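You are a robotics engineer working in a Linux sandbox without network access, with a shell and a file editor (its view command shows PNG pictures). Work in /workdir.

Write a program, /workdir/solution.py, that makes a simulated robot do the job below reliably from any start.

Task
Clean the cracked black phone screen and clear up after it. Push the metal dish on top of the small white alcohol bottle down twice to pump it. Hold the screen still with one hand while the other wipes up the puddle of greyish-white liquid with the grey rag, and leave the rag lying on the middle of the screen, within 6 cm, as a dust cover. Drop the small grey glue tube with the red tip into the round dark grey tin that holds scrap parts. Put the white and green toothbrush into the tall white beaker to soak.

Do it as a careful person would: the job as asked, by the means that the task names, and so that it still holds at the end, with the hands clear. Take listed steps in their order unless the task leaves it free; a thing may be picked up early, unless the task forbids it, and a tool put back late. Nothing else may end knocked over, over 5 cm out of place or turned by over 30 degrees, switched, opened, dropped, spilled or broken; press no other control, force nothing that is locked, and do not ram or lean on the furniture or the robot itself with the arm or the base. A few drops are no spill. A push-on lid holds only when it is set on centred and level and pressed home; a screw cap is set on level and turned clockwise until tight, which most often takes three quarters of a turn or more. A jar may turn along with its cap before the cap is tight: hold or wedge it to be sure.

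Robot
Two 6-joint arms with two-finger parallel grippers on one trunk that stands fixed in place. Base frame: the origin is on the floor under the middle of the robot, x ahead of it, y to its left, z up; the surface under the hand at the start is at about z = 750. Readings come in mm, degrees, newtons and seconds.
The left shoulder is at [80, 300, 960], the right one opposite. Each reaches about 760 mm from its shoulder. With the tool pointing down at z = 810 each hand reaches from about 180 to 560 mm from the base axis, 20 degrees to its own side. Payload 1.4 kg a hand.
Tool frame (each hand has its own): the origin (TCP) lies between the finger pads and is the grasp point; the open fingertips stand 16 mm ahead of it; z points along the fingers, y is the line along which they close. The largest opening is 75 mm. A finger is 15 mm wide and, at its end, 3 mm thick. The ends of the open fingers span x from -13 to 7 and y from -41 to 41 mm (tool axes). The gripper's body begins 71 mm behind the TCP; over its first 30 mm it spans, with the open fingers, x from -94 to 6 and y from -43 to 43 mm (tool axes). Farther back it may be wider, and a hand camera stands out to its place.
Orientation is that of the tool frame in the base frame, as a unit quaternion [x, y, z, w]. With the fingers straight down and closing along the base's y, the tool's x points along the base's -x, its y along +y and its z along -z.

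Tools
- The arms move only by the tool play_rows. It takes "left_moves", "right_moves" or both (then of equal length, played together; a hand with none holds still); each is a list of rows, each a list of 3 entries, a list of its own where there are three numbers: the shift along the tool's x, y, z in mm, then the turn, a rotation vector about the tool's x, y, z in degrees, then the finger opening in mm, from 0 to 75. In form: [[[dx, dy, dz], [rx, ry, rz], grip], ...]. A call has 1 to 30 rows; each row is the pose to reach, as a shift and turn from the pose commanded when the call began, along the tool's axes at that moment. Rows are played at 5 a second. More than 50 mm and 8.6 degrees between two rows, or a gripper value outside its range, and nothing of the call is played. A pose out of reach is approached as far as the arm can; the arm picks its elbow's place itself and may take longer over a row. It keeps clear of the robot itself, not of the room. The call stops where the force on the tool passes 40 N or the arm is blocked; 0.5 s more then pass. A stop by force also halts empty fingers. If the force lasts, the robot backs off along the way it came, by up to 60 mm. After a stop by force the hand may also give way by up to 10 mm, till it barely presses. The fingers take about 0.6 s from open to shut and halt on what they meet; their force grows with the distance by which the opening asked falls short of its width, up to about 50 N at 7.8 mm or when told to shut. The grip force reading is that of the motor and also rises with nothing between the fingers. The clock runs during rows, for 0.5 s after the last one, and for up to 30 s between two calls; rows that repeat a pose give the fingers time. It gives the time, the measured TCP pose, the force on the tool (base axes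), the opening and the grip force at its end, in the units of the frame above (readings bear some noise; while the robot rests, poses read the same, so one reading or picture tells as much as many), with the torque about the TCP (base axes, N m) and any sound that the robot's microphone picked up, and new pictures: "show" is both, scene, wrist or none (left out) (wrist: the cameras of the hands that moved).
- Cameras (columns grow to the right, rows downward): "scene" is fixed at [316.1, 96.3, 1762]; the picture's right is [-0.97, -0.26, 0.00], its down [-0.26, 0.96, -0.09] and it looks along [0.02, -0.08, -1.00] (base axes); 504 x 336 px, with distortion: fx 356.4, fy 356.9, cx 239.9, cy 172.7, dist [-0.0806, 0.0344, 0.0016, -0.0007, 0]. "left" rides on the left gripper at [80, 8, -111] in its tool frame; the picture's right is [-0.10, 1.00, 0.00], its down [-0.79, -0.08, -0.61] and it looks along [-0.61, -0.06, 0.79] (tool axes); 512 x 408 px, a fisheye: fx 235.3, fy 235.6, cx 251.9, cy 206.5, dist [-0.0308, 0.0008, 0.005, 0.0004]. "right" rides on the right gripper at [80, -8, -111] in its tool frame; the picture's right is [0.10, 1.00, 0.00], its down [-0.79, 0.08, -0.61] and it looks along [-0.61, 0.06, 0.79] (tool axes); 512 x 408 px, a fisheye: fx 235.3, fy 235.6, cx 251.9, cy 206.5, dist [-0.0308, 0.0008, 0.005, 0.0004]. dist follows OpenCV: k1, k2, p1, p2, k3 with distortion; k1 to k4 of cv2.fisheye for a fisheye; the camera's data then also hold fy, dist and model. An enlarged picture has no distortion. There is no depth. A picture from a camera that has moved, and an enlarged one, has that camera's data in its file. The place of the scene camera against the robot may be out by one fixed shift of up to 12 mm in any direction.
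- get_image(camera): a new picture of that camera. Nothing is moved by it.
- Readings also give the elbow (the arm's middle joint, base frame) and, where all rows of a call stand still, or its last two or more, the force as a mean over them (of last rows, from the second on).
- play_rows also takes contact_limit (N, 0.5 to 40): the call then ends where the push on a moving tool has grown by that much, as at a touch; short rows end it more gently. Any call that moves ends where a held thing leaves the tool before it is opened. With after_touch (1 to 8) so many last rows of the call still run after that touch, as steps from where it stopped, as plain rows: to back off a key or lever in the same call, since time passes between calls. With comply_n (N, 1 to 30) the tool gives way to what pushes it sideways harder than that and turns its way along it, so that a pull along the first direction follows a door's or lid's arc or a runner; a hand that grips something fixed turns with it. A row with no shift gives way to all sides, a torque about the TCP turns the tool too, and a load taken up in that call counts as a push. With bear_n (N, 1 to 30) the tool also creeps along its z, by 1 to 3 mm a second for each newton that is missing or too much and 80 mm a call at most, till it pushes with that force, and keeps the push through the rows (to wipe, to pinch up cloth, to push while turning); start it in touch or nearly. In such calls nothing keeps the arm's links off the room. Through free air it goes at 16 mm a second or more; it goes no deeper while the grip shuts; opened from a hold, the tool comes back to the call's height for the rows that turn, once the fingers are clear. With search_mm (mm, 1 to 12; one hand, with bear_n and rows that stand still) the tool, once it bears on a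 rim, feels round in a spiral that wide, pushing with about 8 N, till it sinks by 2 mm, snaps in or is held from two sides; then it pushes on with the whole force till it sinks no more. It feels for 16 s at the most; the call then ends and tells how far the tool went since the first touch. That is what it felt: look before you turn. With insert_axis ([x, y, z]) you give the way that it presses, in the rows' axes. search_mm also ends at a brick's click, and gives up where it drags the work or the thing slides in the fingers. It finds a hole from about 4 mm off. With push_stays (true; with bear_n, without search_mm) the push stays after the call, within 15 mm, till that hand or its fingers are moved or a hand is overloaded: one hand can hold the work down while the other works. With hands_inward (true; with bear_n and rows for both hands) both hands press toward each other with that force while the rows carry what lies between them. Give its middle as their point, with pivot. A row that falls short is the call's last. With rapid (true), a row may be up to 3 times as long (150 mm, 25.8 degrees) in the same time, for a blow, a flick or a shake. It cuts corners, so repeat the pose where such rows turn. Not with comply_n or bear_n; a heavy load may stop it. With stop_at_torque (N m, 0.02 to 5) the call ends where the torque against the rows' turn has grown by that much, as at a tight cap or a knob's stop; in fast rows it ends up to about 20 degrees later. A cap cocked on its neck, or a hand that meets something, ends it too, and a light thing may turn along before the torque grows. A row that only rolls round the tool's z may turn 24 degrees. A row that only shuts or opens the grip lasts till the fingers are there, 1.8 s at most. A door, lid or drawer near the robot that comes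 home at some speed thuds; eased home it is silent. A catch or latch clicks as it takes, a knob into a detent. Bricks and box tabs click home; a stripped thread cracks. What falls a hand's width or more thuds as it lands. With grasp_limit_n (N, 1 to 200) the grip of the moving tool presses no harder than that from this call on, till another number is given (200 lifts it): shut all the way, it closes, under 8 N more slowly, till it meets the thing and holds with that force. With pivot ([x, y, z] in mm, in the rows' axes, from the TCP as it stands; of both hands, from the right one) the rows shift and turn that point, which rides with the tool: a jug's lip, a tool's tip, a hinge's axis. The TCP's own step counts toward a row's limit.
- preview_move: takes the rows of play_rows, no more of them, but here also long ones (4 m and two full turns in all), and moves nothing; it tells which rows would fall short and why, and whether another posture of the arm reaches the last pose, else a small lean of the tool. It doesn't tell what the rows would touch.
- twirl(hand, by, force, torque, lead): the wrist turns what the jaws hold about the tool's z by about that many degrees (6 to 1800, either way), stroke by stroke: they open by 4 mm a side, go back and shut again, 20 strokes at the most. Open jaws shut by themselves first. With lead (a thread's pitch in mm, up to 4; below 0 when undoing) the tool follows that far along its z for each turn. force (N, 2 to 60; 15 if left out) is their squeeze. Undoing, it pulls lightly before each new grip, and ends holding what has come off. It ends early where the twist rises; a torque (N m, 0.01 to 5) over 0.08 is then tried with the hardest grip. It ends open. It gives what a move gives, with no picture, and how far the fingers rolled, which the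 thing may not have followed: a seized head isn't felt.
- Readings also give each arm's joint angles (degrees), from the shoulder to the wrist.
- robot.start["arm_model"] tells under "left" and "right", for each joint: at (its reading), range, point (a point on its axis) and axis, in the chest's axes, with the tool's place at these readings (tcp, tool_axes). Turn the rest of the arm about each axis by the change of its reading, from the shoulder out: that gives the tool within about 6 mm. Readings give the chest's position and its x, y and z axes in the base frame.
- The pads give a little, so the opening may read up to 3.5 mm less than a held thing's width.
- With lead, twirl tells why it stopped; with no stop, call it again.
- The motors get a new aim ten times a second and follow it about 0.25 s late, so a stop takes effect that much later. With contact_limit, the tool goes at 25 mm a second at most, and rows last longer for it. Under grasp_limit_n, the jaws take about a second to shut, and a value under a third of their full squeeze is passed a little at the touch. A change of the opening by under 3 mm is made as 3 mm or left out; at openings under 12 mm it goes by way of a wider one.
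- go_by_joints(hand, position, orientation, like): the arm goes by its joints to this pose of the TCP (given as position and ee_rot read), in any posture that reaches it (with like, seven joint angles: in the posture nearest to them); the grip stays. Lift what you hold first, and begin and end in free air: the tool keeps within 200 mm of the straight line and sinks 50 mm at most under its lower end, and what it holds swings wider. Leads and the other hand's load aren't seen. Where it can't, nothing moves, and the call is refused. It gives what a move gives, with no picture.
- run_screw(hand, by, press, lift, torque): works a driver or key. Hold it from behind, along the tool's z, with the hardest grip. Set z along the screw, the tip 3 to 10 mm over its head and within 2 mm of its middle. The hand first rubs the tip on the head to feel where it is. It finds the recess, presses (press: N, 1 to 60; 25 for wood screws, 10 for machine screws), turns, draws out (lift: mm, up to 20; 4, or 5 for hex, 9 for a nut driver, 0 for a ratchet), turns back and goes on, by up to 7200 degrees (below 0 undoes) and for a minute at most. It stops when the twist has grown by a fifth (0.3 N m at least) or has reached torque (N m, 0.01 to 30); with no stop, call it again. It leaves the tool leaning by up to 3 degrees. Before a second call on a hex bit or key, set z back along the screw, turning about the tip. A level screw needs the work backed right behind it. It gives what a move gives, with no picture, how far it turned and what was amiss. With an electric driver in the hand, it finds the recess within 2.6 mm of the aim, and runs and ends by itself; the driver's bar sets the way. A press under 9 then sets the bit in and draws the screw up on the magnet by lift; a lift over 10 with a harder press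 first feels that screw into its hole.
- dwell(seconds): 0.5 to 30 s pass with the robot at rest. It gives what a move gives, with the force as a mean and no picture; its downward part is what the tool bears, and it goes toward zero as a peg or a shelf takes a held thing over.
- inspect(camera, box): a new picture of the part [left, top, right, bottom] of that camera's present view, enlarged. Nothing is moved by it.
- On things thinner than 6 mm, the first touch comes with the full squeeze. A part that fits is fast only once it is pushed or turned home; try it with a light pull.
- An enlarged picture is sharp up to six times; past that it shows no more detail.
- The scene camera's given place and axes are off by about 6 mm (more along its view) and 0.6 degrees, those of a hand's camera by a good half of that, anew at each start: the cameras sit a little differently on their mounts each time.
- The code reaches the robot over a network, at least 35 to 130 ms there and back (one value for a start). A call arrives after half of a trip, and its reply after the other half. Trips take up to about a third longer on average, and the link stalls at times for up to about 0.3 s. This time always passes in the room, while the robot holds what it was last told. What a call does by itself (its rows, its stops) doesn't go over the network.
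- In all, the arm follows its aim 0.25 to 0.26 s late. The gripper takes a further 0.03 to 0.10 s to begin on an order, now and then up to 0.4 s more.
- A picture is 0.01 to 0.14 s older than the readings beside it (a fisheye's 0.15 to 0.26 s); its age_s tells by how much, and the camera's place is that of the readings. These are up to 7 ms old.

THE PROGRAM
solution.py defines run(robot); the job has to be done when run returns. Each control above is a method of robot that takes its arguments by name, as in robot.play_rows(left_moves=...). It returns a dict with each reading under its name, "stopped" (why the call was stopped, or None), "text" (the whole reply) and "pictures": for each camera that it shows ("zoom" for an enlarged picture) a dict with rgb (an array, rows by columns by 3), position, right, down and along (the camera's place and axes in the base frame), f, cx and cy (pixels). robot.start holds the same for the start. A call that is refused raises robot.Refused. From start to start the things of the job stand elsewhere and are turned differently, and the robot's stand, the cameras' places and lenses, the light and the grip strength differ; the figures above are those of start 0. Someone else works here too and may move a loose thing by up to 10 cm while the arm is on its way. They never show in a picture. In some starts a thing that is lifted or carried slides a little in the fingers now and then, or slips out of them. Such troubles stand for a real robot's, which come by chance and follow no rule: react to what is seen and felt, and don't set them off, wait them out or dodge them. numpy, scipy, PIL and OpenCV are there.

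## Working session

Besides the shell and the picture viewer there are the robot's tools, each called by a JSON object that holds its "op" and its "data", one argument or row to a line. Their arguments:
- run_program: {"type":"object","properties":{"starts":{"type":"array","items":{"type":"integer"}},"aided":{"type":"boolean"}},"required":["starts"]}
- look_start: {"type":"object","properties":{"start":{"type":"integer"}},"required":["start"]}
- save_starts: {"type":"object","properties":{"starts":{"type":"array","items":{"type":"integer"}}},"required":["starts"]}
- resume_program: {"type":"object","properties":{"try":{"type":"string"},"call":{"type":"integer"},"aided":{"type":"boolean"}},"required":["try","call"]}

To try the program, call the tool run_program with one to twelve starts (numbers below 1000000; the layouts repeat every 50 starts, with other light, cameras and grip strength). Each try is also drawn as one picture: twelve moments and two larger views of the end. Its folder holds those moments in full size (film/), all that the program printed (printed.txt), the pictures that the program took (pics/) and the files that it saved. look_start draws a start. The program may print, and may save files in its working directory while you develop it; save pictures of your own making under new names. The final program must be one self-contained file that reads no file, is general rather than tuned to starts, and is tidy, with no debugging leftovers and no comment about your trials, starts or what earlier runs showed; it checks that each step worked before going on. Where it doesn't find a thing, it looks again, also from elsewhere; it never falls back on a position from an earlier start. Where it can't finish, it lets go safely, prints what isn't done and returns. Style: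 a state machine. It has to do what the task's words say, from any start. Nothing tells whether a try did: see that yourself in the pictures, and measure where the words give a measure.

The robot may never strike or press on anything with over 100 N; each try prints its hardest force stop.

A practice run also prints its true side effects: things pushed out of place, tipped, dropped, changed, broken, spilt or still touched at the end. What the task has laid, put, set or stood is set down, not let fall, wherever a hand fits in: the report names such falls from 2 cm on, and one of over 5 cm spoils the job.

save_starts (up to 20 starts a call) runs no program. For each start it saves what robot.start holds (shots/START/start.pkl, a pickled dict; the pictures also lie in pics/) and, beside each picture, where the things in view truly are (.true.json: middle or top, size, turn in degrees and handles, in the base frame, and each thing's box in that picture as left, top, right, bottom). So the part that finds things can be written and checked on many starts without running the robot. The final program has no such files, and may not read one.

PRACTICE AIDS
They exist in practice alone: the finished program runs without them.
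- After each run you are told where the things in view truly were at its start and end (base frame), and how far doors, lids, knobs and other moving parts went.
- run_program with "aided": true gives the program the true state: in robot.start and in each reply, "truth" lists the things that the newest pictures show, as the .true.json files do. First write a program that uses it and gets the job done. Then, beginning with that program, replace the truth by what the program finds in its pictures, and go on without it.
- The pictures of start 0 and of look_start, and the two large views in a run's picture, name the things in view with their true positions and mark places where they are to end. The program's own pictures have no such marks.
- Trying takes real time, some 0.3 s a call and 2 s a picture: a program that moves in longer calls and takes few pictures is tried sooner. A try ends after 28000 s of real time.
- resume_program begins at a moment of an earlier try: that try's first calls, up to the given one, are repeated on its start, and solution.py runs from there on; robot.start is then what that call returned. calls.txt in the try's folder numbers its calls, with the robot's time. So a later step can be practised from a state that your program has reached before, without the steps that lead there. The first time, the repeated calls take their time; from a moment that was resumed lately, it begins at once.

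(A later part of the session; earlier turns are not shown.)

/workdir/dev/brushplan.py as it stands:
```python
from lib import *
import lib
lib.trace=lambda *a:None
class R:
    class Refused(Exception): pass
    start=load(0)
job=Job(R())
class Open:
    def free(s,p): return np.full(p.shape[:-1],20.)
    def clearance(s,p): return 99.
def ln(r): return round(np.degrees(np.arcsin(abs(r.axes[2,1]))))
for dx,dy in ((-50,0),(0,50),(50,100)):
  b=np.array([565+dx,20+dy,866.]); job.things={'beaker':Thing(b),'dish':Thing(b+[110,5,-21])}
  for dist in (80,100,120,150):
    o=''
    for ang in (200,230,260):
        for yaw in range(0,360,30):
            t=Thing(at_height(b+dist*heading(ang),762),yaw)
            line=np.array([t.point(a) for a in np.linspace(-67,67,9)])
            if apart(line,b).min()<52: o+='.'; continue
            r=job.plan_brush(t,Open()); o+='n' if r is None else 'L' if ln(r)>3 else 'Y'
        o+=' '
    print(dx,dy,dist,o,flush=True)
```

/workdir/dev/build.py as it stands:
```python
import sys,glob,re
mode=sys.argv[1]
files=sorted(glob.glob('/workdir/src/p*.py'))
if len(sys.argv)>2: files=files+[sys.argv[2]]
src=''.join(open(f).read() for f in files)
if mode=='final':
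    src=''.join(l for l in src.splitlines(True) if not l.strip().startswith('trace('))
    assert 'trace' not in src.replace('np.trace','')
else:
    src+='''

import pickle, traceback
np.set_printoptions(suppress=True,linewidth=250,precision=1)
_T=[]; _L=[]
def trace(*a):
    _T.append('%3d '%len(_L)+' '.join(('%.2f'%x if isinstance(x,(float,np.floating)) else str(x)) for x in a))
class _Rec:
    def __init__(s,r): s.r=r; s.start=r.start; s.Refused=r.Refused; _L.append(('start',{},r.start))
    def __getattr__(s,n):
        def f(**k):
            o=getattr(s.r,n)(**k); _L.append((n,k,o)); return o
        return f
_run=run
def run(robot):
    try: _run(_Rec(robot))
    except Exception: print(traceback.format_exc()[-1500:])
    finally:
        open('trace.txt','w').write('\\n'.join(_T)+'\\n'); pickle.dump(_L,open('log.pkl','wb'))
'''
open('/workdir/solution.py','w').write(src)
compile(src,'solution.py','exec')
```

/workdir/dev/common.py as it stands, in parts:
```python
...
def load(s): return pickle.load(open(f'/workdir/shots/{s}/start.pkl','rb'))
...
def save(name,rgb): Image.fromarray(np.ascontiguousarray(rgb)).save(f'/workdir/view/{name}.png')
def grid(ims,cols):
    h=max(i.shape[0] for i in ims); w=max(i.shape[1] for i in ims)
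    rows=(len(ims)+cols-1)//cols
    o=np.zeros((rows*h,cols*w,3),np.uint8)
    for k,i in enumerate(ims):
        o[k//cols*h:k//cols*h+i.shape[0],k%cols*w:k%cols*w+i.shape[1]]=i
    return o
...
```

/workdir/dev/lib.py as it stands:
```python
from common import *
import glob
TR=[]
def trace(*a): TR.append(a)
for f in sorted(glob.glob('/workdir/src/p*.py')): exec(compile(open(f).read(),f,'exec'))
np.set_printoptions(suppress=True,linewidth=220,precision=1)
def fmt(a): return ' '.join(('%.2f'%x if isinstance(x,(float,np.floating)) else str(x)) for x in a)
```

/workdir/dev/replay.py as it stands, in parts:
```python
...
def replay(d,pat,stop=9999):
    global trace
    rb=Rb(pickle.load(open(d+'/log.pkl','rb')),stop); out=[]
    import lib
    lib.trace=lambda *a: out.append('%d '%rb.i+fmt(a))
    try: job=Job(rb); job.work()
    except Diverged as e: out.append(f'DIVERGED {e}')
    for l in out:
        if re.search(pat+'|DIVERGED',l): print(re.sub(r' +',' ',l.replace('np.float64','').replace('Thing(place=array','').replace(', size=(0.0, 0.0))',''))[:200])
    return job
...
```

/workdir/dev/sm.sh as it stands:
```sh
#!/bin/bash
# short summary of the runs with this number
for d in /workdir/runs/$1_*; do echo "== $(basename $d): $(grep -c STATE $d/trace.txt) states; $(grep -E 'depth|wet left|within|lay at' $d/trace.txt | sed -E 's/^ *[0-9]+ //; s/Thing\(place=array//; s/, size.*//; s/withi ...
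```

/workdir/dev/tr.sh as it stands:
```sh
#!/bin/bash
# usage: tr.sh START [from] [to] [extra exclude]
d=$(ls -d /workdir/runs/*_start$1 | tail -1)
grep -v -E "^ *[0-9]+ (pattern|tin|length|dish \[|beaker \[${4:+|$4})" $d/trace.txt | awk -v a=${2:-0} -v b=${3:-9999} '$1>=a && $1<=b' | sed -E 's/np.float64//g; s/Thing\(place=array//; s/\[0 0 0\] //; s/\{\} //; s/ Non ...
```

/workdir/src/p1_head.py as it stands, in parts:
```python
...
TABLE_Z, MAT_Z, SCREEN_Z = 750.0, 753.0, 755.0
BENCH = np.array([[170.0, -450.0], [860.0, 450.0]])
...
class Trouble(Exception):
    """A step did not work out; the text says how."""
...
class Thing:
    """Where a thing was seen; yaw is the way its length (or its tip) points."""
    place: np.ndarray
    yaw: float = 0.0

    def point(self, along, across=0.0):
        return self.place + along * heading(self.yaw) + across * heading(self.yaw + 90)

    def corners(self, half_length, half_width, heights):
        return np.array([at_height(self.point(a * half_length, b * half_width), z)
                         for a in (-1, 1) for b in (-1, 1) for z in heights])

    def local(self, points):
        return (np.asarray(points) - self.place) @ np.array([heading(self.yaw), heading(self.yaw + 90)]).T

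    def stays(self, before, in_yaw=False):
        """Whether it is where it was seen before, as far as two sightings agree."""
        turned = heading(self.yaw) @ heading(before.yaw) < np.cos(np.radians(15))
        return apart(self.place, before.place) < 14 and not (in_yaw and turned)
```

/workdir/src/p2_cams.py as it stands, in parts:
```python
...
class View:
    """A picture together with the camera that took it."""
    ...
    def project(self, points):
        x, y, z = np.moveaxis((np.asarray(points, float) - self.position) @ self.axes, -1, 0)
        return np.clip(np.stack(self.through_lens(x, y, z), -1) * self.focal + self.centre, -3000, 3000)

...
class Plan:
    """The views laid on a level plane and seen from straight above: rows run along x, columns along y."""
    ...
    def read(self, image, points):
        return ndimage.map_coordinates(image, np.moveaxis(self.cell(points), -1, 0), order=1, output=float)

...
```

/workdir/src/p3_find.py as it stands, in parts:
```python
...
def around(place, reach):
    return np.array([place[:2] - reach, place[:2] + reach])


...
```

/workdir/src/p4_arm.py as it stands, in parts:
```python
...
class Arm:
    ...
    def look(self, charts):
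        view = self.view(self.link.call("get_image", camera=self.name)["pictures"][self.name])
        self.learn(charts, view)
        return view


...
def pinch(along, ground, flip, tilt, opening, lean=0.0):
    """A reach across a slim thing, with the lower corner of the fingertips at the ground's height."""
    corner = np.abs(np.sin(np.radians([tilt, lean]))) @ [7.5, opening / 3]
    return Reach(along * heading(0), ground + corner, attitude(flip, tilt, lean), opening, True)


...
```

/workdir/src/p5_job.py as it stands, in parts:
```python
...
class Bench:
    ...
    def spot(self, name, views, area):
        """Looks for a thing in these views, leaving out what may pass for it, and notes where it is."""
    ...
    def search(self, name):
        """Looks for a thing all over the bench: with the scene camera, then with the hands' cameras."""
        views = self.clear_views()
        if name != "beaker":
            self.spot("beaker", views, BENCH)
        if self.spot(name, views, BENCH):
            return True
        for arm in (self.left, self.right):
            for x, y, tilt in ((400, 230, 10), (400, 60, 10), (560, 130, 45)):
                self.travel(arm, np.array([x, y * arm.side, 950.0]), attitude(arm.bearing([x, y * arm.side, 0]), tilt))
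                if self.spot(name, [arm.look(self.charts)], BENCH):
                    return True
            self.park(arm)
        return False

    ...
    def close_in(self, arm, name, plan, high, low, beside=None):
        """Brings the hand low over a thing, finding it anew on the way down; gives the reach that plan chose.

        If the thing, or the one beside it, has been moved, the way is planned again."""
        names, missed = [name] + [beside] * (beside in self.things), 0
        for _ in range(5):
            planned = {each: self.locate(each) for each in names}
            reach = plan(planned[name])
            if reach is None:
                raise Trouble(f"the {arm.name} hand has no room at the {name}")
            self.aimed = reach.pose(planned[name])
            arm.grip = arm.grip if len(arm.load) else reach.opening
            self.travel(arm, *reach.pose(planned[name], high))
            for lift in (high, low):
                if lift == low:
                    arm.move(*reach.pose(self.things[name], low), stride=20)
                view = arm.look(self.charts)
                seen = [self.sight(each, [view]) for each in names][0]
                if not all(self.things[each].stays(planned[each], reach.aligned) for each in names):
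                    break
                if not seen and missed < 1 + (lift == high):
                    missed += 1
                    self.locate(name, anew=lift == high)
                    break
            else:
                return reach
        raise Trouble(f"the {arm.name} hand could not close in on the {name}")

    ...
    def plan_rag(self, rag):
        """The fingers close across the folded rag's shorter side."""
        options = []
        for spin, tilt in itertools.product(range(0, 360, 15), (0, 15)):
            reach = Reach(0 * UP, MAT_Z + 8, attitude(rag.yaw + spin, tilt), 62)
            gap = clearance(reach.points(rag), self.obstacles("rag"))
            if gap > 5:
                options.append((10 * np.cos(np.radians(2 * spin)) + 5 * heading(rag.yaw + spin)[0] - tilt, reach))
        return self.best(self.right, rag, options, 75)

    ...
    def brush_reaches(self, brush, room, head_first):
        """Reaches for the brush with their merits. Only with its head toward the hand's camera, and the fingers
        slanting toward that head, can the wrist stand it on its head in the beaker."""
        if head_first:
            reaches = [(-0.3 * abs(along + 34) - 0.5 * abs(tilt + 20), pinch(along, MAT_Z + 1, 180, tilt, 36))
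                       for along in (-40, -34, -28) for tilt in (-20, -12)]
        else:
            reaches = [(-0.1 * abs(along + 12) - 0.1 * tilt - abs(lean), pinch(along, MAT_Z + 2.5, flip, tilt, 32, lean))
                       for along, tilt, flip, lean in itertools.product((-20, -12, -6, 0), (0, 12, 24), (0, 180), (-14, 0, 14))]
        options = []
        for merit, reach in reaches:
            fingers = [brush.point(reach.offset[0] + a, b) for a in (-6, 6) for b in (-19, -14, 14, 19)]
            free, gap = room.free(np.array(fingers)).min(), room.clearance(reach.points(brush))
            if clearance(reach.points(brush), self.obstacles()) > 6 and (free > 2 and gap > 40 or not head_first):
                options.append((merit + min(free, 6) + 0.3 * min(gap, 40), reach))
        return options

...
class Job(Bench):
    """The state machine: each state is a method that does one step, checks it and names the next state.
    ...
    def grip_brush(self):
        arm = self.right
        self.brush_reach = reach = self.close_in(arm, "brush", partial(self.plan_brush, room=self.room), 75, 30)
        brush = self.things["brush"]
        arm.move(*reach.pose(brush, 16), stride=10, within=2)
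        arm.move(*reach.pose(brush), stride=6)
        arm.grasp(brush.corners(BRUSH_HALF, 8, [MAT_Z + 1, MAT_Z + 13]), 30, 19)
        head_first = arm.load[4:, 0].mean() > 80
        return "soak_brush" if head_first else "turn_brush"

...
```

```bash
cd /workdir/dev; ./sm.sh 023; ./tr.sh 10 15 75 'travel|learn' | cut -c1-160
```

```text
== 023_start10: 34 states; red 0;red 0;red 0;green 0;lay at ([ 422.1, -121.9, 762. ]), yaw=270) 1095;green 0;lay at ([ 419.3, -135.5, 762. ]), yaw=90) 1004;green 308;green 309;
 29 TROUBLE injected slip
100 TROUBLE the left hand is empty
169 TROUBLE the tube is nowhere to be seen
254 TROUBLE something holds the left hand back
303 TROUBLE injected slip
== 023_start12: 34 states; red 0;red 0;red 0;green 0;lay at ([ 469.5, -108.5, 762. ]), yaw=288) 1268;green 0;lay at ([498.3, -48.3, 762. ]), yaw=312) 2490;green 74;green 73;
 26 TROUBLE injected slip
116 TROUBLE the left hand is empty
172 TROUBLE the tube is nowhere to be seen
206 TROUBLE the tube is nowhere to be seen
252 TROUBLE injected slip
== 023_start21: 29 states; red 0;red 33;green 0;lay at ([418.5, -98.6, 762. ]), yaw=96) 1832;green 0;lay at ([389.5, 74. , 762. ]), yaw=324) 2996;green 231;red 45;green 235;
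 24 TROUBLE injected slip
116 TROUBLE injected slip
== 023_start23: 34 states; red 0;red 0;red 44;green 0;lay at ([ 420.1, -101.6, 762. ]), yaw=276) 1977;green 0;green 0;green 0;red 45;
 22 TROUBLE injected slip
 98 TROUBLE injected slip
105 TROUBLE the right hand has no room at the brush
110 TROUBLE the right hand has no room at the brush
115 TROUBLE the right hand has no room at the brush
== 023_start26: 34 states; red 0;red 1;red 34;green 0;lay at ([ 426.9, -126.3, 762. ]), yaw=114) 1710;green 0;green 0;green 0;red 34;
 25 TROUBLE injected slip
137 TROUBLE injected slip
149 TROUBLE the right hand has no room at the brush
159 TROUBLE the right hand has no room at the brush
169 TROUBLE the right hand has no room at the brush
 16 spot screen ([349.3, -76.5, 755.]), yaw=(87.1))
 16 spot screen ([350. , -79.3, 755.]), yaw=(87.2))
 16 spot beaker ([569., 29., 866.]), yaw=0.0)
 16 spot dish ([678.8, 34. , 845.]), yaw=0.0)
 16 spot tin ([403., 175., 785.]), yaw=0.0)
 16 spot tube ([318. , 123.8, 754.]), yaw=(98.8))
 16 spot brush ([462.7, -214.5, 762.]), yaw=(46.2))
 16 spot rag ([335.1, -191.3, 768.]), yaw=(178.4))
 16 STATE tick_off
 16 STATE choose
 16 STATE take_tube
 16 best 16.00 (array([-8., -0., -0.]), 30, array([37.6, 39. , 104.8, 42.9, 80.7, -45.4]))
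 17 play left 28 tips [317.3 116.9 826.4] miss [-1.8 1. -0.3] F [-3.4 2.7 0.6] w 30.20 t23.50
 18 spot tube ([318. , 123.7, 754.]), yaw=(97.6))
 18 spot tin ([404., 175., 785.]), yaw=0.0)
 19 play left 6 tips [320. 114.3 780.3] miss [0.9 -1.4 -1.4] F [1.1 0.5 1.4] w 30.20 t26.10
 20 spot tube ([317.9, 123.4, 754.]), yaw=(97.4))
 20 spot tin ([403., 174., 785.]), yaw=0.0)
 21 play left 5 tips [319.2 115.7 762.2] miss [0.2 0.2 -1.6] F [-0.7 -0.2 2.] w 30.20 t28.00
 22 play left 6 tips [318.7 115.6 753.8] miss [-0.3 0.2 4.1] F [-3.7 2.1 5.4] w 30.20 t29.80
 23 play left 6 {'grasp_limit_n': 15} tips [322.5 114.6 752.2] miss [3.6 -1.1 -1.5] F [-2.4 2.5 4.9] w 6.30 t33.00
 24 play left 9 tips [320.9 115.2 792.6] miss [-1.4 0.4 -4.8] F [0. -0.6 -3.] w 6.30 t35.40
 24 STATE drop_tube
 24 best 29.99 (array([7.5, -0.3, -1.1]), 18, array([17. , 43.2, 91.8, 45. , 78.8, -7.6]))
 25 play left 4 tips [323.3 114.2 818.5] miss [2.3 -0.9 1.] F [5.6 -4.2 -1.9] w 6.30 t37.00
 26 play left 5 tips [350.5 135.4 818.5] miss [-1.2 -0.9 0.9] F [-6.3 4.1 0.5] w 6.30 t38.60
 27 play left 3 tips [352.6 137.1 803.5] miss [1. 0.7 -0.8] F [2.5 -1.9 1.1] w 6.30 t39.80
 27 INJECT drop left [352.6 137.1 803.5]
 29 TROUBLE injected slip
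 29 STATE recover
 30 play left 6 tips [352. 138.9 846.9] miss [-0. 0.6 0.9] F [4.4 -2.9 -2.] w 0.00 t48.80
 31 play left 28 tips [310. 325. 1070.5] miss [0.8 0.1 3.6] F [-0.5 -0.7 -2.7] w 0.00 t55.00
 31 STATE choose
 31 STATE take_tube
 44 spot tin ([403., 175., 785.]), yaw=0.0)
 44 within red 0.00
 57 spot beaker ([569., 29., 866.]), yaw=0.0)
 57 spot tube None
 58 play left 12 tips [402.4 230.3 938.2] miss [-0.3 0.9 3.9] F [-3. 1.2 -0.8] w 0.00 t61.70
 59 spot tube None
 60 play left 10 tips [403.6 57.1 934.9] miss [1.4 -1.3 0.7] F [-4.6 4.5 -1.8] w 0.00 t65.80
 61 spot tube None
 62 play left 13 tips [570.4 125.4 940.3] miss [-0.3 -1. 1.6] F [-3.5 1.5 0.7] w 0.00 t70.70
 63 spot tube ([590.8, 245.1, 754.]), yaw=(256.4))
 63 best 10.50 (array([-8., -0., -0.]), 30, array([9.7, 58.8, 67.2, 43.2, 87.6, -95.4]))
 64 play left 30 tips [595.4 250.3 831.4] miss [2.9 -1.2 3.7] F [-3.5 1.2 0.6] w 30.00 t78.80
 65 play left 2 tips [591.9 254.2 826.1] miss [-0.7 1.2 -0.7] F [-6.6 1. 0.1] w 30.00 t79.80
 66 spot tube None
 66 spot tube None
 66 spot tin ([402., 173., 785.]), yaw=0.0)
 67 play left 30 tips [311.6 325.9 1070.4] miss [1.5 1.1 4.1] F [1.1 -0.9 -1.2] w 30.00 t87.00
 68 play left 1 tips [308.1 324.7 1068.6] miss [-1.2 -0.3 1.7] F [2.5 1. 3.5] w 30.00 t87.80
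```

```bash
cd /workdir/dev; ./tr.sh 10 69 260 'travel|learn|spot beaker|spot tin' | cut -c1-130 | grep -v -E "play left (2[0-9]|30|1[0-9]) " | head -90; cat pics.py; python3 pics.py /workdir/runs/023_start10 3 1.0 59 61 63 66
```

```text
 81 spot tube None
 83 spot tube None
 85 spot tube None
 87 spot tube None
 89 play right 12 tips [400.2 -229.9 929.6] miss [-2.4 -0.4 -4.5] F [-7.3 -2.5 -2.4] w 75.00 t110.10
 90 spot tube None
 91 play right 10 tips [402.4 -58.9 934.1] miss [0.2 -0.4 -0.2] F [-5. -3.3 -1.6] w 75.00 t113.90
 92 spot tube ([524.9, 130.5, 754.]), yaw=(91.1))
 92 best 13.18 (array([-8., -0., -0.]), 30, array([12.5, 57.1, 72.2, 47.1, 77.9, 102.2]))
 94 play left 8 tips [526.7 123.4 827.6] miss [1.7 1.1 1.3] F [-11.3 2.6 -0.6] w 30.00 t124.00
 95 spot tube ([522.6, 130. , 754.]), yaw=(100.9))
 96 play left 6 tips [525.9 119.4 783.6] miss [1.8 -2.7 2.3] F [5.9 -1.3 0.6] w 30.00 t126.40
 97 spot tube None
 97 spot tube None
 98 play left 6 tips [523.2 122.2 762.5] miss [-0.9 -0. -0.8] F [-1.1 0.7 2.1] w 30.00 t128.80
 99 play left 6 tips [522.5 121.2 753.5] miss [-1.6 -1. 4.2] F [-5.2 0.6 4.] w 30.00 t130.60
100 play left 6 {'grasp_limit_n': 15} tips [524.2 119.1 753.8] miss [1.7 -1.9 0.4] F [-2.6 1.8 5.] w 0.00 t133.80
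100 TROUBLE the left hand is empty
100 STATE recover
101 play right 18 tips [308.1 -324.2 1068.5] miss [-1.2 0.7 1.5] F [0.8 2. -1.9] w 75.00 t138.00
102 play left 6 tips [522.7 121.2 789.] miss [-1.4 1.9 -9.9] F [-1.5 1. -2.] w 0.00 t139.80
103 play left 7 tips [432.5 156.3 816.] miss [0.1 0.5 1.4] F [5.9 -1. -2.8] w 0.00 t141.90
105 play left 9 tips [308.5 325.5 1071.1] miss [-0.9 0.5 4.1] F [0.5 -1.3 -2.3] w 0.00 t150.90
105 STATE choose
105 STATE take_tube
118 within red 0.00
131 spot tube None
133 spot tube None
135 spot tube None
137 spot tube ([589.5, 245.9, 754.]), yaw=(257.3))
137 best 10.50 (array([-8., -0., -0.]), 30, array([9.6, 58.4, 67.9, 42.4, 87.3, -94.5]))
139 play left 2 tips [591.8 253.7 826.2] miss [0.6 -0.1 -0.5] F [-7. 0.9 -0.3] w 30.00 t174.80
140 spot tube None
140 spot tube None
142 play left 1 tips [309.6 326.1 1065.] miss [0.5 1.2 -1.9] F [-1.7 -1.9 -5.2] w 30.00 t182.70
155 spot tube None
157 spot tube None
159 spot tube None
161 spot tube None
163 play right 13 tips [400.7 -229.2 933.2] miss [-1.9 0.2 -1.] F [-2.4 -1.5 -1.5] w 75.00 t205.80
164 spot tube None
165 play right 10 tips [403.4 -58.4 933.3] miss [1.2 0.1 -0.9] F [0.5 -1.6 -0.2] w 75.00 t209.70
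166 spot tube None
167 play right 13 tips [570.3 -126.3 938.] miss [-0.5 0.1 -0.7] F [4.3 1.6 1.5] w 75.00 t214.50
168 spot tube None
169 play right 18 tips [308. -323.6 1068.3] miss [-1.3 1.4 1.2] F [0.4 2.2 -1.5] w 75.00 t219.80
169 TROUBLE the tube is nowhere to be seen
169 STATE recover
169 STATE choose
169 STATE take_tube
182 within red 0.00
195 spot tube None
197 spot tube None
199 spot tube None
201 spot tube ([590.8, 243.9, 754.]), yaw=(258.3))
201 best 10.50 (array([-8., -0., -0.]), 30, array([9.9, 58.9, 66.8, 42.7, 87.5, -93.3]))
203 play left 1 tips [594.2 252.4 827.9] miss [1.8 0.7 1.2] F [7. -2.3 0.] w 30.00 t243.80
204 spot tube None
204 spot tube None
206 play left 1 tips [310. 326.2 1069.2] miss [0.8 1.2 2.3] F [1.1 -0.5 1.5] w 30.00 t251.70
219 spot tube None
221 spot tube None
223 spot tube None
225 spot tube ([591.2, 238.1, 754.]), yaw=(260.0))
225 best 10.50 (array([-8., -0., -0.]), 30, array([10.8, 59.5, 65.6, 43.3, 88.1, -91.2]))
227 spot tube None
227 spot tube None
241 spot tube None
243 spot tube None
245 spot tube None
247 spot tube ([589.4, 245.2, 754.]), yaw=(257.8))
247 best 10.50 (array([-8., -0., -0.]), 30, array([9.7, 58.4, 68. , 42.1, 87.4, -94.1]))
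249 play left 1 tips [588.4 254.2 822.] miss [-2.6 1.1 -4.9] F [4.4 -0.7 -0.1] w 30.00 t303.80
250 spot tube None
250 spot tube None
251 play left 6 tips [590.9 252.4 779.8] miss [-0.1 -0.7 -1.9] F [1.4 0.6 1.] w 30.00 t306.10
252 spot tube None
252 spot tube None
253 play left 5 tips [589.7 253.5 775.] miss [-1.4 0.4 11.3] F [-1.1 -0.3 6.8] w 30.10 t308.20
254 play left 4 tips [589.9 254.6 774.4] miss [-1.2 1.5 10.7] F [-8.6 1.6 10.1] w 30.20 t309.60
254 TROUBLE something holds the left hand back
254 STATE recover
255 play left 6 tips [590.2 254.2 792.1] miss [0.5 -0.5 -27.4] F [-1.7 -0.3 -2.8] w 30.00 t311.40
257 play left 1 tips [309.5 325.8 1069.2] miss [0.2 1. 2.3] F [2.3 1. 3.6] w 30.00 t318.80
257 STATE choose
257 STATE take_brush
# usage: pics.py rundir cols scale idx idx ...   (trace index = log position+1)
from common import *
import sys
L=pickle.load(open(sys.argv[1]+'/log.pkl','rb')); ims=[]
for a in sys.argv[4:]:
    r=L[int(a)-1][2]
    for c,p in r['pictures'].items():
        im=p['rgb'].copy()
        if c in('left','right'): im=im[:300]
        im=cv2.resize(im,None,fx=float(sys.argv[3]),fy=float(sys.argv[3]),interpolation=cv2.INTER_AREA if float(sys.argv[3])<1 else cv2.INTER_CUBIC)
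        cv2.putText(im,a+c[0],(3,14),0,.5,(255,255,0),1); ims.append(im)
save('g1',grid(ims,int(sys.argv[2])))
```

View /workdir/view/g1.png

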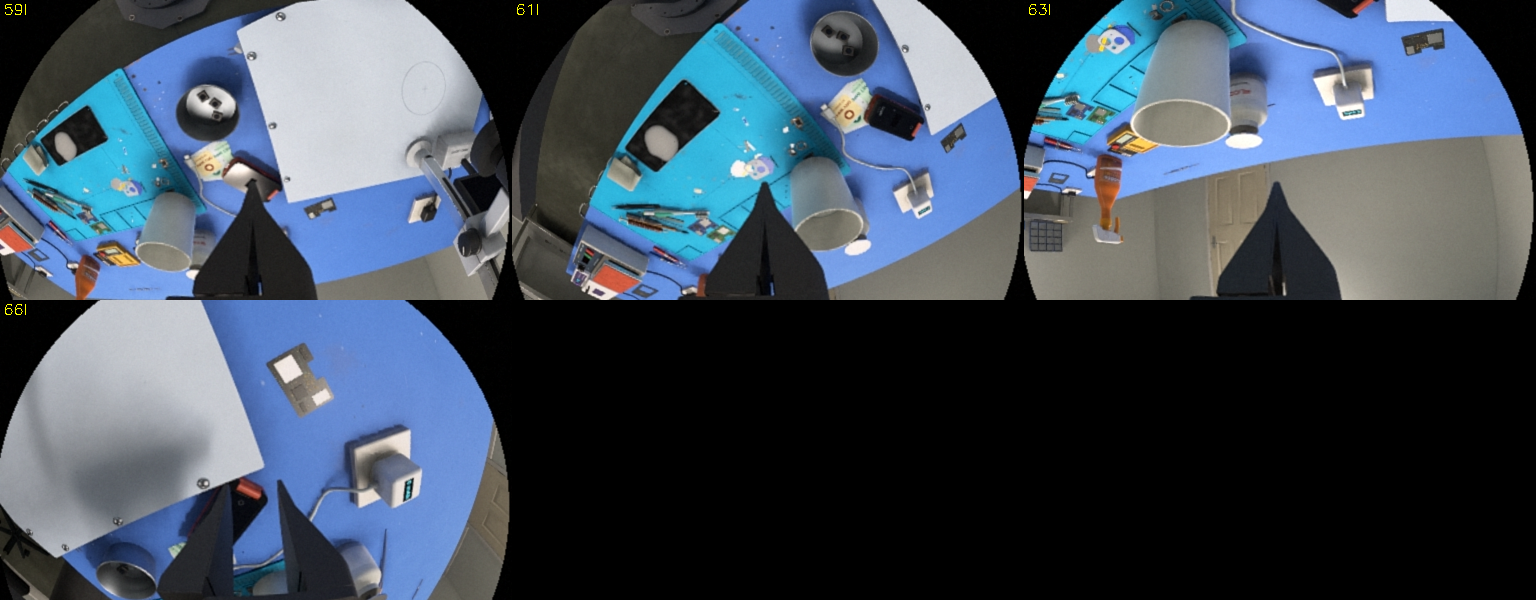

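```bash
cd /workdir/dev; d=/workdir/runs/023_start12; awk '$1>=26 && $1<=175' $d/trace.txt | grep -E "spot tube|pattern|best|grasp_limit|TROUBLE" | sed -E 's/np.float64//g; s/Thing\(place=array//; s/  +/ /g' | cut -c1-150 | head -60
```

```text
 26 TROUBLE injected slip
 48 pattern 0.47 1.00
 48 spot tube None
 50 pattern 0.17 1.00
 50 spot tube None
 52 pattern 0.49 1.00
 52 spot tube None
 54 pattern 0.41 0.90
 54 spot tube None
 57 spot tube None
 59 pattern 0.60 0.99
 59 spot tube ([565.9, 184.1, 754. ]), yaw=(87.56194306325509))
 59 best 9.00 (array([-8., -0., -0.]), 30, array([ 6.3, 57.3, 72.8, 37.7, 79.7, 97.1]))
 62 spot tube None
 62 spot tube None
 75 pattern 0.47 1.00
 75 spot tube None
 77 pattern 0.46 0.95
 77 spot tube None
 79 pattern 0.47 1.00
 79 spot tube None
 81 pattern 0.41 0.91
 81 spot tube None
 84 spot tube None
 86 pattern 0.58 1.00
 86 spot tube ([566.8, 184.9, 754. ]), yaw=(85.53471840747476))
 86 best 9.00 (array([-8., -0., -0.]), 30, array([ 6.2, 58.3, 70.6, 39.8, 78.5, 94.6]))
 89 pattern 0.07 0.92
 89 spot tube None
 89 pattern 0.10 1.00
 89 spot tube None
102 pattern 0.47 1.00
102 spot tube None
104 pattern 0.25 0.95
104 spot tube None
106 pattern 0.50 1.00
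106 spot tube ([535.8, 217.9, 754. ]), yaw=(342.2660370856461))
106 best 14.50 (array([-8., -0., -0.]), 30, array([10.6, 57.3, 68.2, 43.3, 87. , -5.8]))
108 pattern 0.33 1.00
108 spot tube None
108 pattern 0.36 1.00
108 spot tube None
110 pattern 0.42 0.78
110 spot tube None
110 pattern 0.38 0.77
110 spot tube None
116 play left 6 [0 0 0] {'grasp_limit_n': 15} tips [535.9 218.9 753.1] miss [ 3.6 -2.3 0.2] F [-1.1 -0.2 7.9] w 0.00 None 173.00
116 TROUBLE the left hand is empty
139 pattern 0.46 1.00
139 spot tube None
141 pattern 0.03 1.00
141 spot tube None
143 pattern 0.52 1.00
143 spot tube ([574.4, 179.7, 754. ]), yaw=(91.07979697743181))
143 best 9.00 (array([-8., -0., -0.]), 30, array([ 7.2, 58.5, 69.9, 39.1, 79.7, 101.3]))
146 spot tube None
146 spot tube None
158 pattern 0.46 1.00
158 spot tube None
160 spot tube None
```

```bash
cd /workdir/dev; python3 - <<'E'
from lib import *
L=pickle.load(open('/workdir/runs/023_start12/log.pkl','rb'))
ims=[]
for i in (50,52,77,104):
    r=L[i-1][2]; p=list(r['pictures'].values())[0]; v=View(p)
    px=v.project([428,274,754.]).astype(int); x,y=np.clip(px,60,[450,346])
    ims.append(cv2.resize(p['rgb'][y-60:y+60,x-60:x+60],None,fx=3,fy=3,interpolation=cv2.INTER_CUBIC))
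views=[View(list(o['pictures'].values())[0]) for n,k,o in L[38:48] if n=='inspect']
pl=Plan(views,around(np.array([440,255.]),72),754,0.4); ims.append(pl.rgb[::-1,::-1])
r=L[59-1][2]; p=list(r['pictures'].values())[0]; v=View(p); pl=Plan([v],around(np.array([566,184.]),72),754,0.4); ims.append(pl.rgb[::-1,::-1])
save('g1',grid(ims,3))
E
```

```text
(no output)
```

View /workdir/view/g1.png

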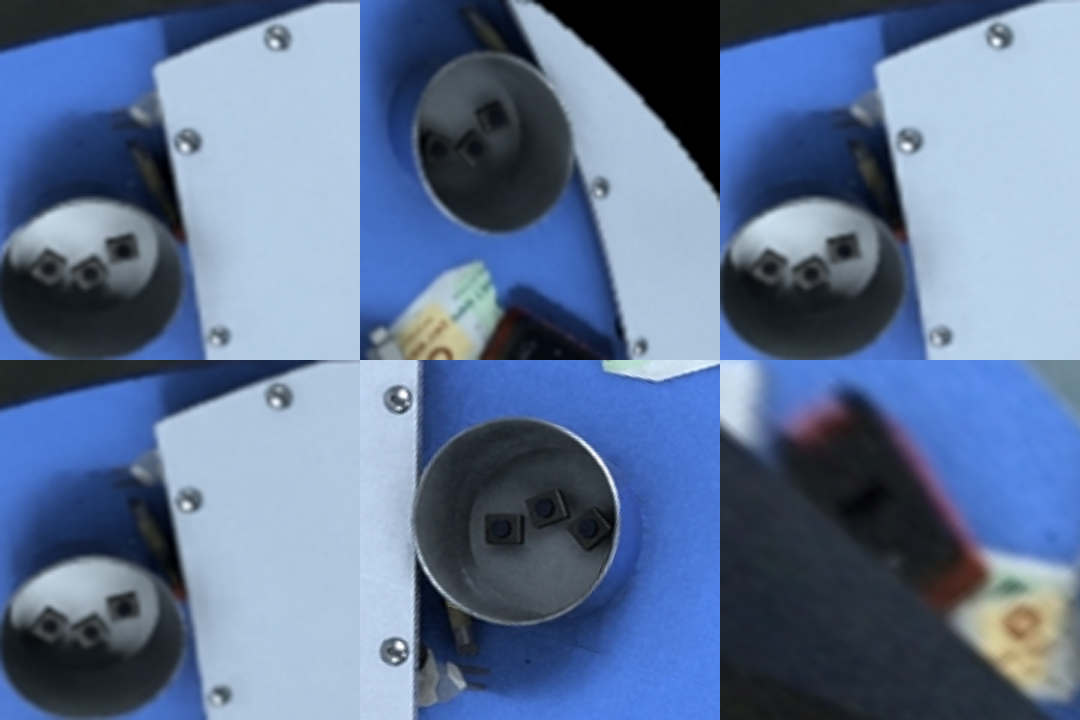

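```bash
cd /workdir/runs; python3 - <<'E'
import glob,re,numpy as np
for name in ('tube','brush','screen'):
    sc=[];none=[]
    for f in sorted(glob.glob('01[3-9]_*/trace.txt')+glob.glob('02[0-2]_*/trace.txt')+glob.glob('023_start2*/trace.txt')):
        L=open(f).read().split('\n')
        for a,b in zip(L,L[1:]):
            if ' pattern ' in a and f' spot {name} ' in b:
                (none if 'None' in b else sc).append((float(a.split()[2]),f[:11],a.split()[0]))
    print(name,len(sc),np.percentile([s[0] for s in sc],[0,2,5,10,25,50,100]).round(2),sorted(sc)[:10])
    print('  none',sorted(none)[::-1][:14])
E
grep -c "spot .* None" 01[3-9]_*/trace.txt 020_*/trace.txt | grep -v ":0" | tr '\n' ' '; grep -h "spot .* None" 01[3-9]_*/trace.txt 020_*/trace.txt | awk '{print $3}' | sort | uniq -c
```

```text
tube 191 [0.57 0.65 0.72 0.79 0.85 0.88 0.96] [(0.57, '020_start21', '127'), (0.58, '020_start21', '141'), (0.58, '020_start21', '155'), (0.63, '019_start16', '120'), (0.65, '020_start24', '82'), (0.66, '019_start16', '122'), (0.66, '023_start26', '49'), (0.68, '023_start26', '68'), (0.69, '019_start16', '95'), (0.7, '019_start16', '93')]
  none [(0.46, '014_start22', '153'), (0.46, '014_start22', '129'), (0.46, '014_start22', '105'), (0.43, '014_start22', '157'), (0.43, '014_start22', '114'), (0.43, '014_start22', '109'), (0.42, '014_start22', '133'), (0.37, '014_start22', '155'), (0.37, '014_start22', '131'), (0.34, '014_start22', '107'), (0.3, '014_start22', '164'), (0.29, '014_start22', '140'), (0.26, '014_start22', '138')]
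brush 295 [0.63 0.74 0.77 0.89 0.95 0.97 1.  ] [(0.63, '023_start26', '149'), (0.63, '023_start26', '159'), (0.63, '023_start26', '169'), (0.72, '020_start28', '103'), (0.72, '020_start28', '120'), (0.73, '020_start28', '122'), (0.74, '020_start28', '105'), (0.75, '020_start21', '207'), (0.75, '020_start21', '214'), (0.75, '020_start28', '10')]
  none []
screen 186 [0.71 0.71 0.72 0.73 0.76 0.86 0.96] [(0.71, '013_start5/', '10'), (0.71, '016_start5/', '10'), (0.71, '019_start14', '8'), (0.71, '019_start18', '37'), (0.71, '019_start18', '39'), (0.72, '013_start1/', '32'), (0.72, '013_start13', '69'), (0.72, '014_start13', '38'), (0.72, '014_start13', '40'), (0.72, '020_start21', '62')]
  none []
014_start15/trace.txt:2 014_start22/trace.txt:21 019_start11/trace.txt:1 019_start14/trace.txt:28 019_start16/trace.txt:1 019_start18/trace.txt:1 019_start19/trace.txt:2 019_start7/trace.txt:1 020_start20/trace.txt:4 020_start21/trace.txt:2 020_start23/trace.txt:4 020_start24/trace.txt:1       8 beaker
     28 rag
     10 tin
     22 tube
```

```bash
cd /workdir/src; python3 - <<'E'
p='p5_job.py'; s=open(p).read()
old=s[s.index("            reaches = [(-0.1 * abs(along + 12)"):s.index("        options = []\n        for merit, reach in reaches:")]
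new='''            grips = itertools.product((-52, -20, -12, -6, 0, 26, 52), (0, 180), (0, 12, 24, 36), (-14, 0, 14))
            reaches = [(-0.008 * (along + 12) ** 2 - 0.005 * tilt ** 2 - abs(lean), pinch(along, MAT_Z + 2.5, flip, tilt, 32, lean))
                       for along, flip, tilt, lean in grips]
'''
s=s.replace(old,new)
old='''        head_first = arm.load[4:, 0].mean() > 80
'''
new='''        head_first = min(reach.axes[0, 0], reach.axes[0, 2]) > 0.1
'''
assert old in s
s=s.replace(old,new)

old='''                if self.spot(name, [arm.look(self.charts)], BENCH):
                    return True
'''
new='''                if self.spot(name, [arm.look(self.charts)], BENCH):
                    self.things[name].sure = False
                    return True
'''
assert old in s
s=s.replace(old,new)
old='''                if not seen and missed < 1 + (lift == high):
'''
new='''                if not seen and not planned[name].sure:
                    raise Trouble(f"the {name} does not show from close by")
                if not seen and missed < 1 + (lift == high):
'''
assert old in s
s=s.replace(old,new)
open(p,'w').write(s)
p='p1_head.py'; s=open(p).read()
s=s.replace('''    yaw: float = 0.0

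    def point''','''    yaw: float = 0.0
    sure: bool = True  # a hand's camera from afar may take something else for it

    def point''')
open(p,'w').write(s)
E
cd ../dev; python3 - <<'E'
from lib import *
for a in [(-34,180,-20,0),(-34,180,-12,0),(-12,180,0,0),(-12,180,12,14),(-12,0,24,0),(-12,0,0,-14)]:
    r=pinch(a[0],0,a[1],a[2],30,a[3]); print(a,r.axes[0].round(2).tolist())
E
time python3 brushplan.py
```

```text
(-34, 180, -20, 0) [0.94, -0.0, 0.34]
(-34, 180, -12, 0) [0.98, -0.0, 0.21]
(-12, 180, 0, 0) [1.0, -0.0, 0.0]
(-12, 180, 12, 14) [0.98, 0.05, -0.2]
(-12, 0, 24, 0) [-0.91, 0.0, 0.41]
(-12, 0, 0, -14) [-1.0, 0.0, 0.0]
-50 0 80 ...YYY...LYY Y...YLY...YY LY...LLY...L 
-50 0 100 ..YYYY..YYYY Y..YYYY..YYY YY..YYYY..YY 
-50 0 120 YYYYYYYYYYYY YYYYYYYYYYYY YYYYYYYYYYYY 
-50 0 150 YYYYYYYYYYYY YYYYYYYYYYYY YYYYYYYYYYYY 
0 50 80 ...YLL...LLY Y...LLY...LY LY...LLY...L 
0 50 100 ..YYLY..YYLY Y..YLYY..YLY YY..LLYY..LY 
0 50 120 YYYYYYYYYYYY YYYYLYYYYYYY YYYYLYYYYYLY 
0 50 150 YYYYYYYYYYYY YYYYYYYYYYYY YYYYLYYYYYLY 
50 100 80 ...Lnn...Lnn Y...nLY...nL YY...nLY...n 
50 100 100 ..YLnL..YLnL Y..LnLY..LnL YY..nLYY..nL 
50 100 120 YYYYLLYYYYLL YYYYLLYYYLLL YYYLnLYYYLnL 
50 100 150 YYYYLLYYYYLL YYYYLYYYYYLY YYYLnLYYYLnL 
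real	0m37.049s
user	0m37.135s
sys	0m0.072s
```

```bash
cd /workdir/dev; cat > plan4.txt <<'E'
{23:{'drop at beaker':(0.6,900)},
 26:{'drop at beaker':(0.65,900)},
 5:{'drop at beaker':(0.55,890)},
 13:{'drop at beaker':(0.6,900)}}
E
python3 mkinj.py plan4.txt; cat >> _inj.py <<'E'
Job.PARTS = {k: v for k, v in Job.PARTS.items() if k in ("survey", "take_brush", "review")}
E
python3 build.py dev _inj.py
```

```text
(no output)
```

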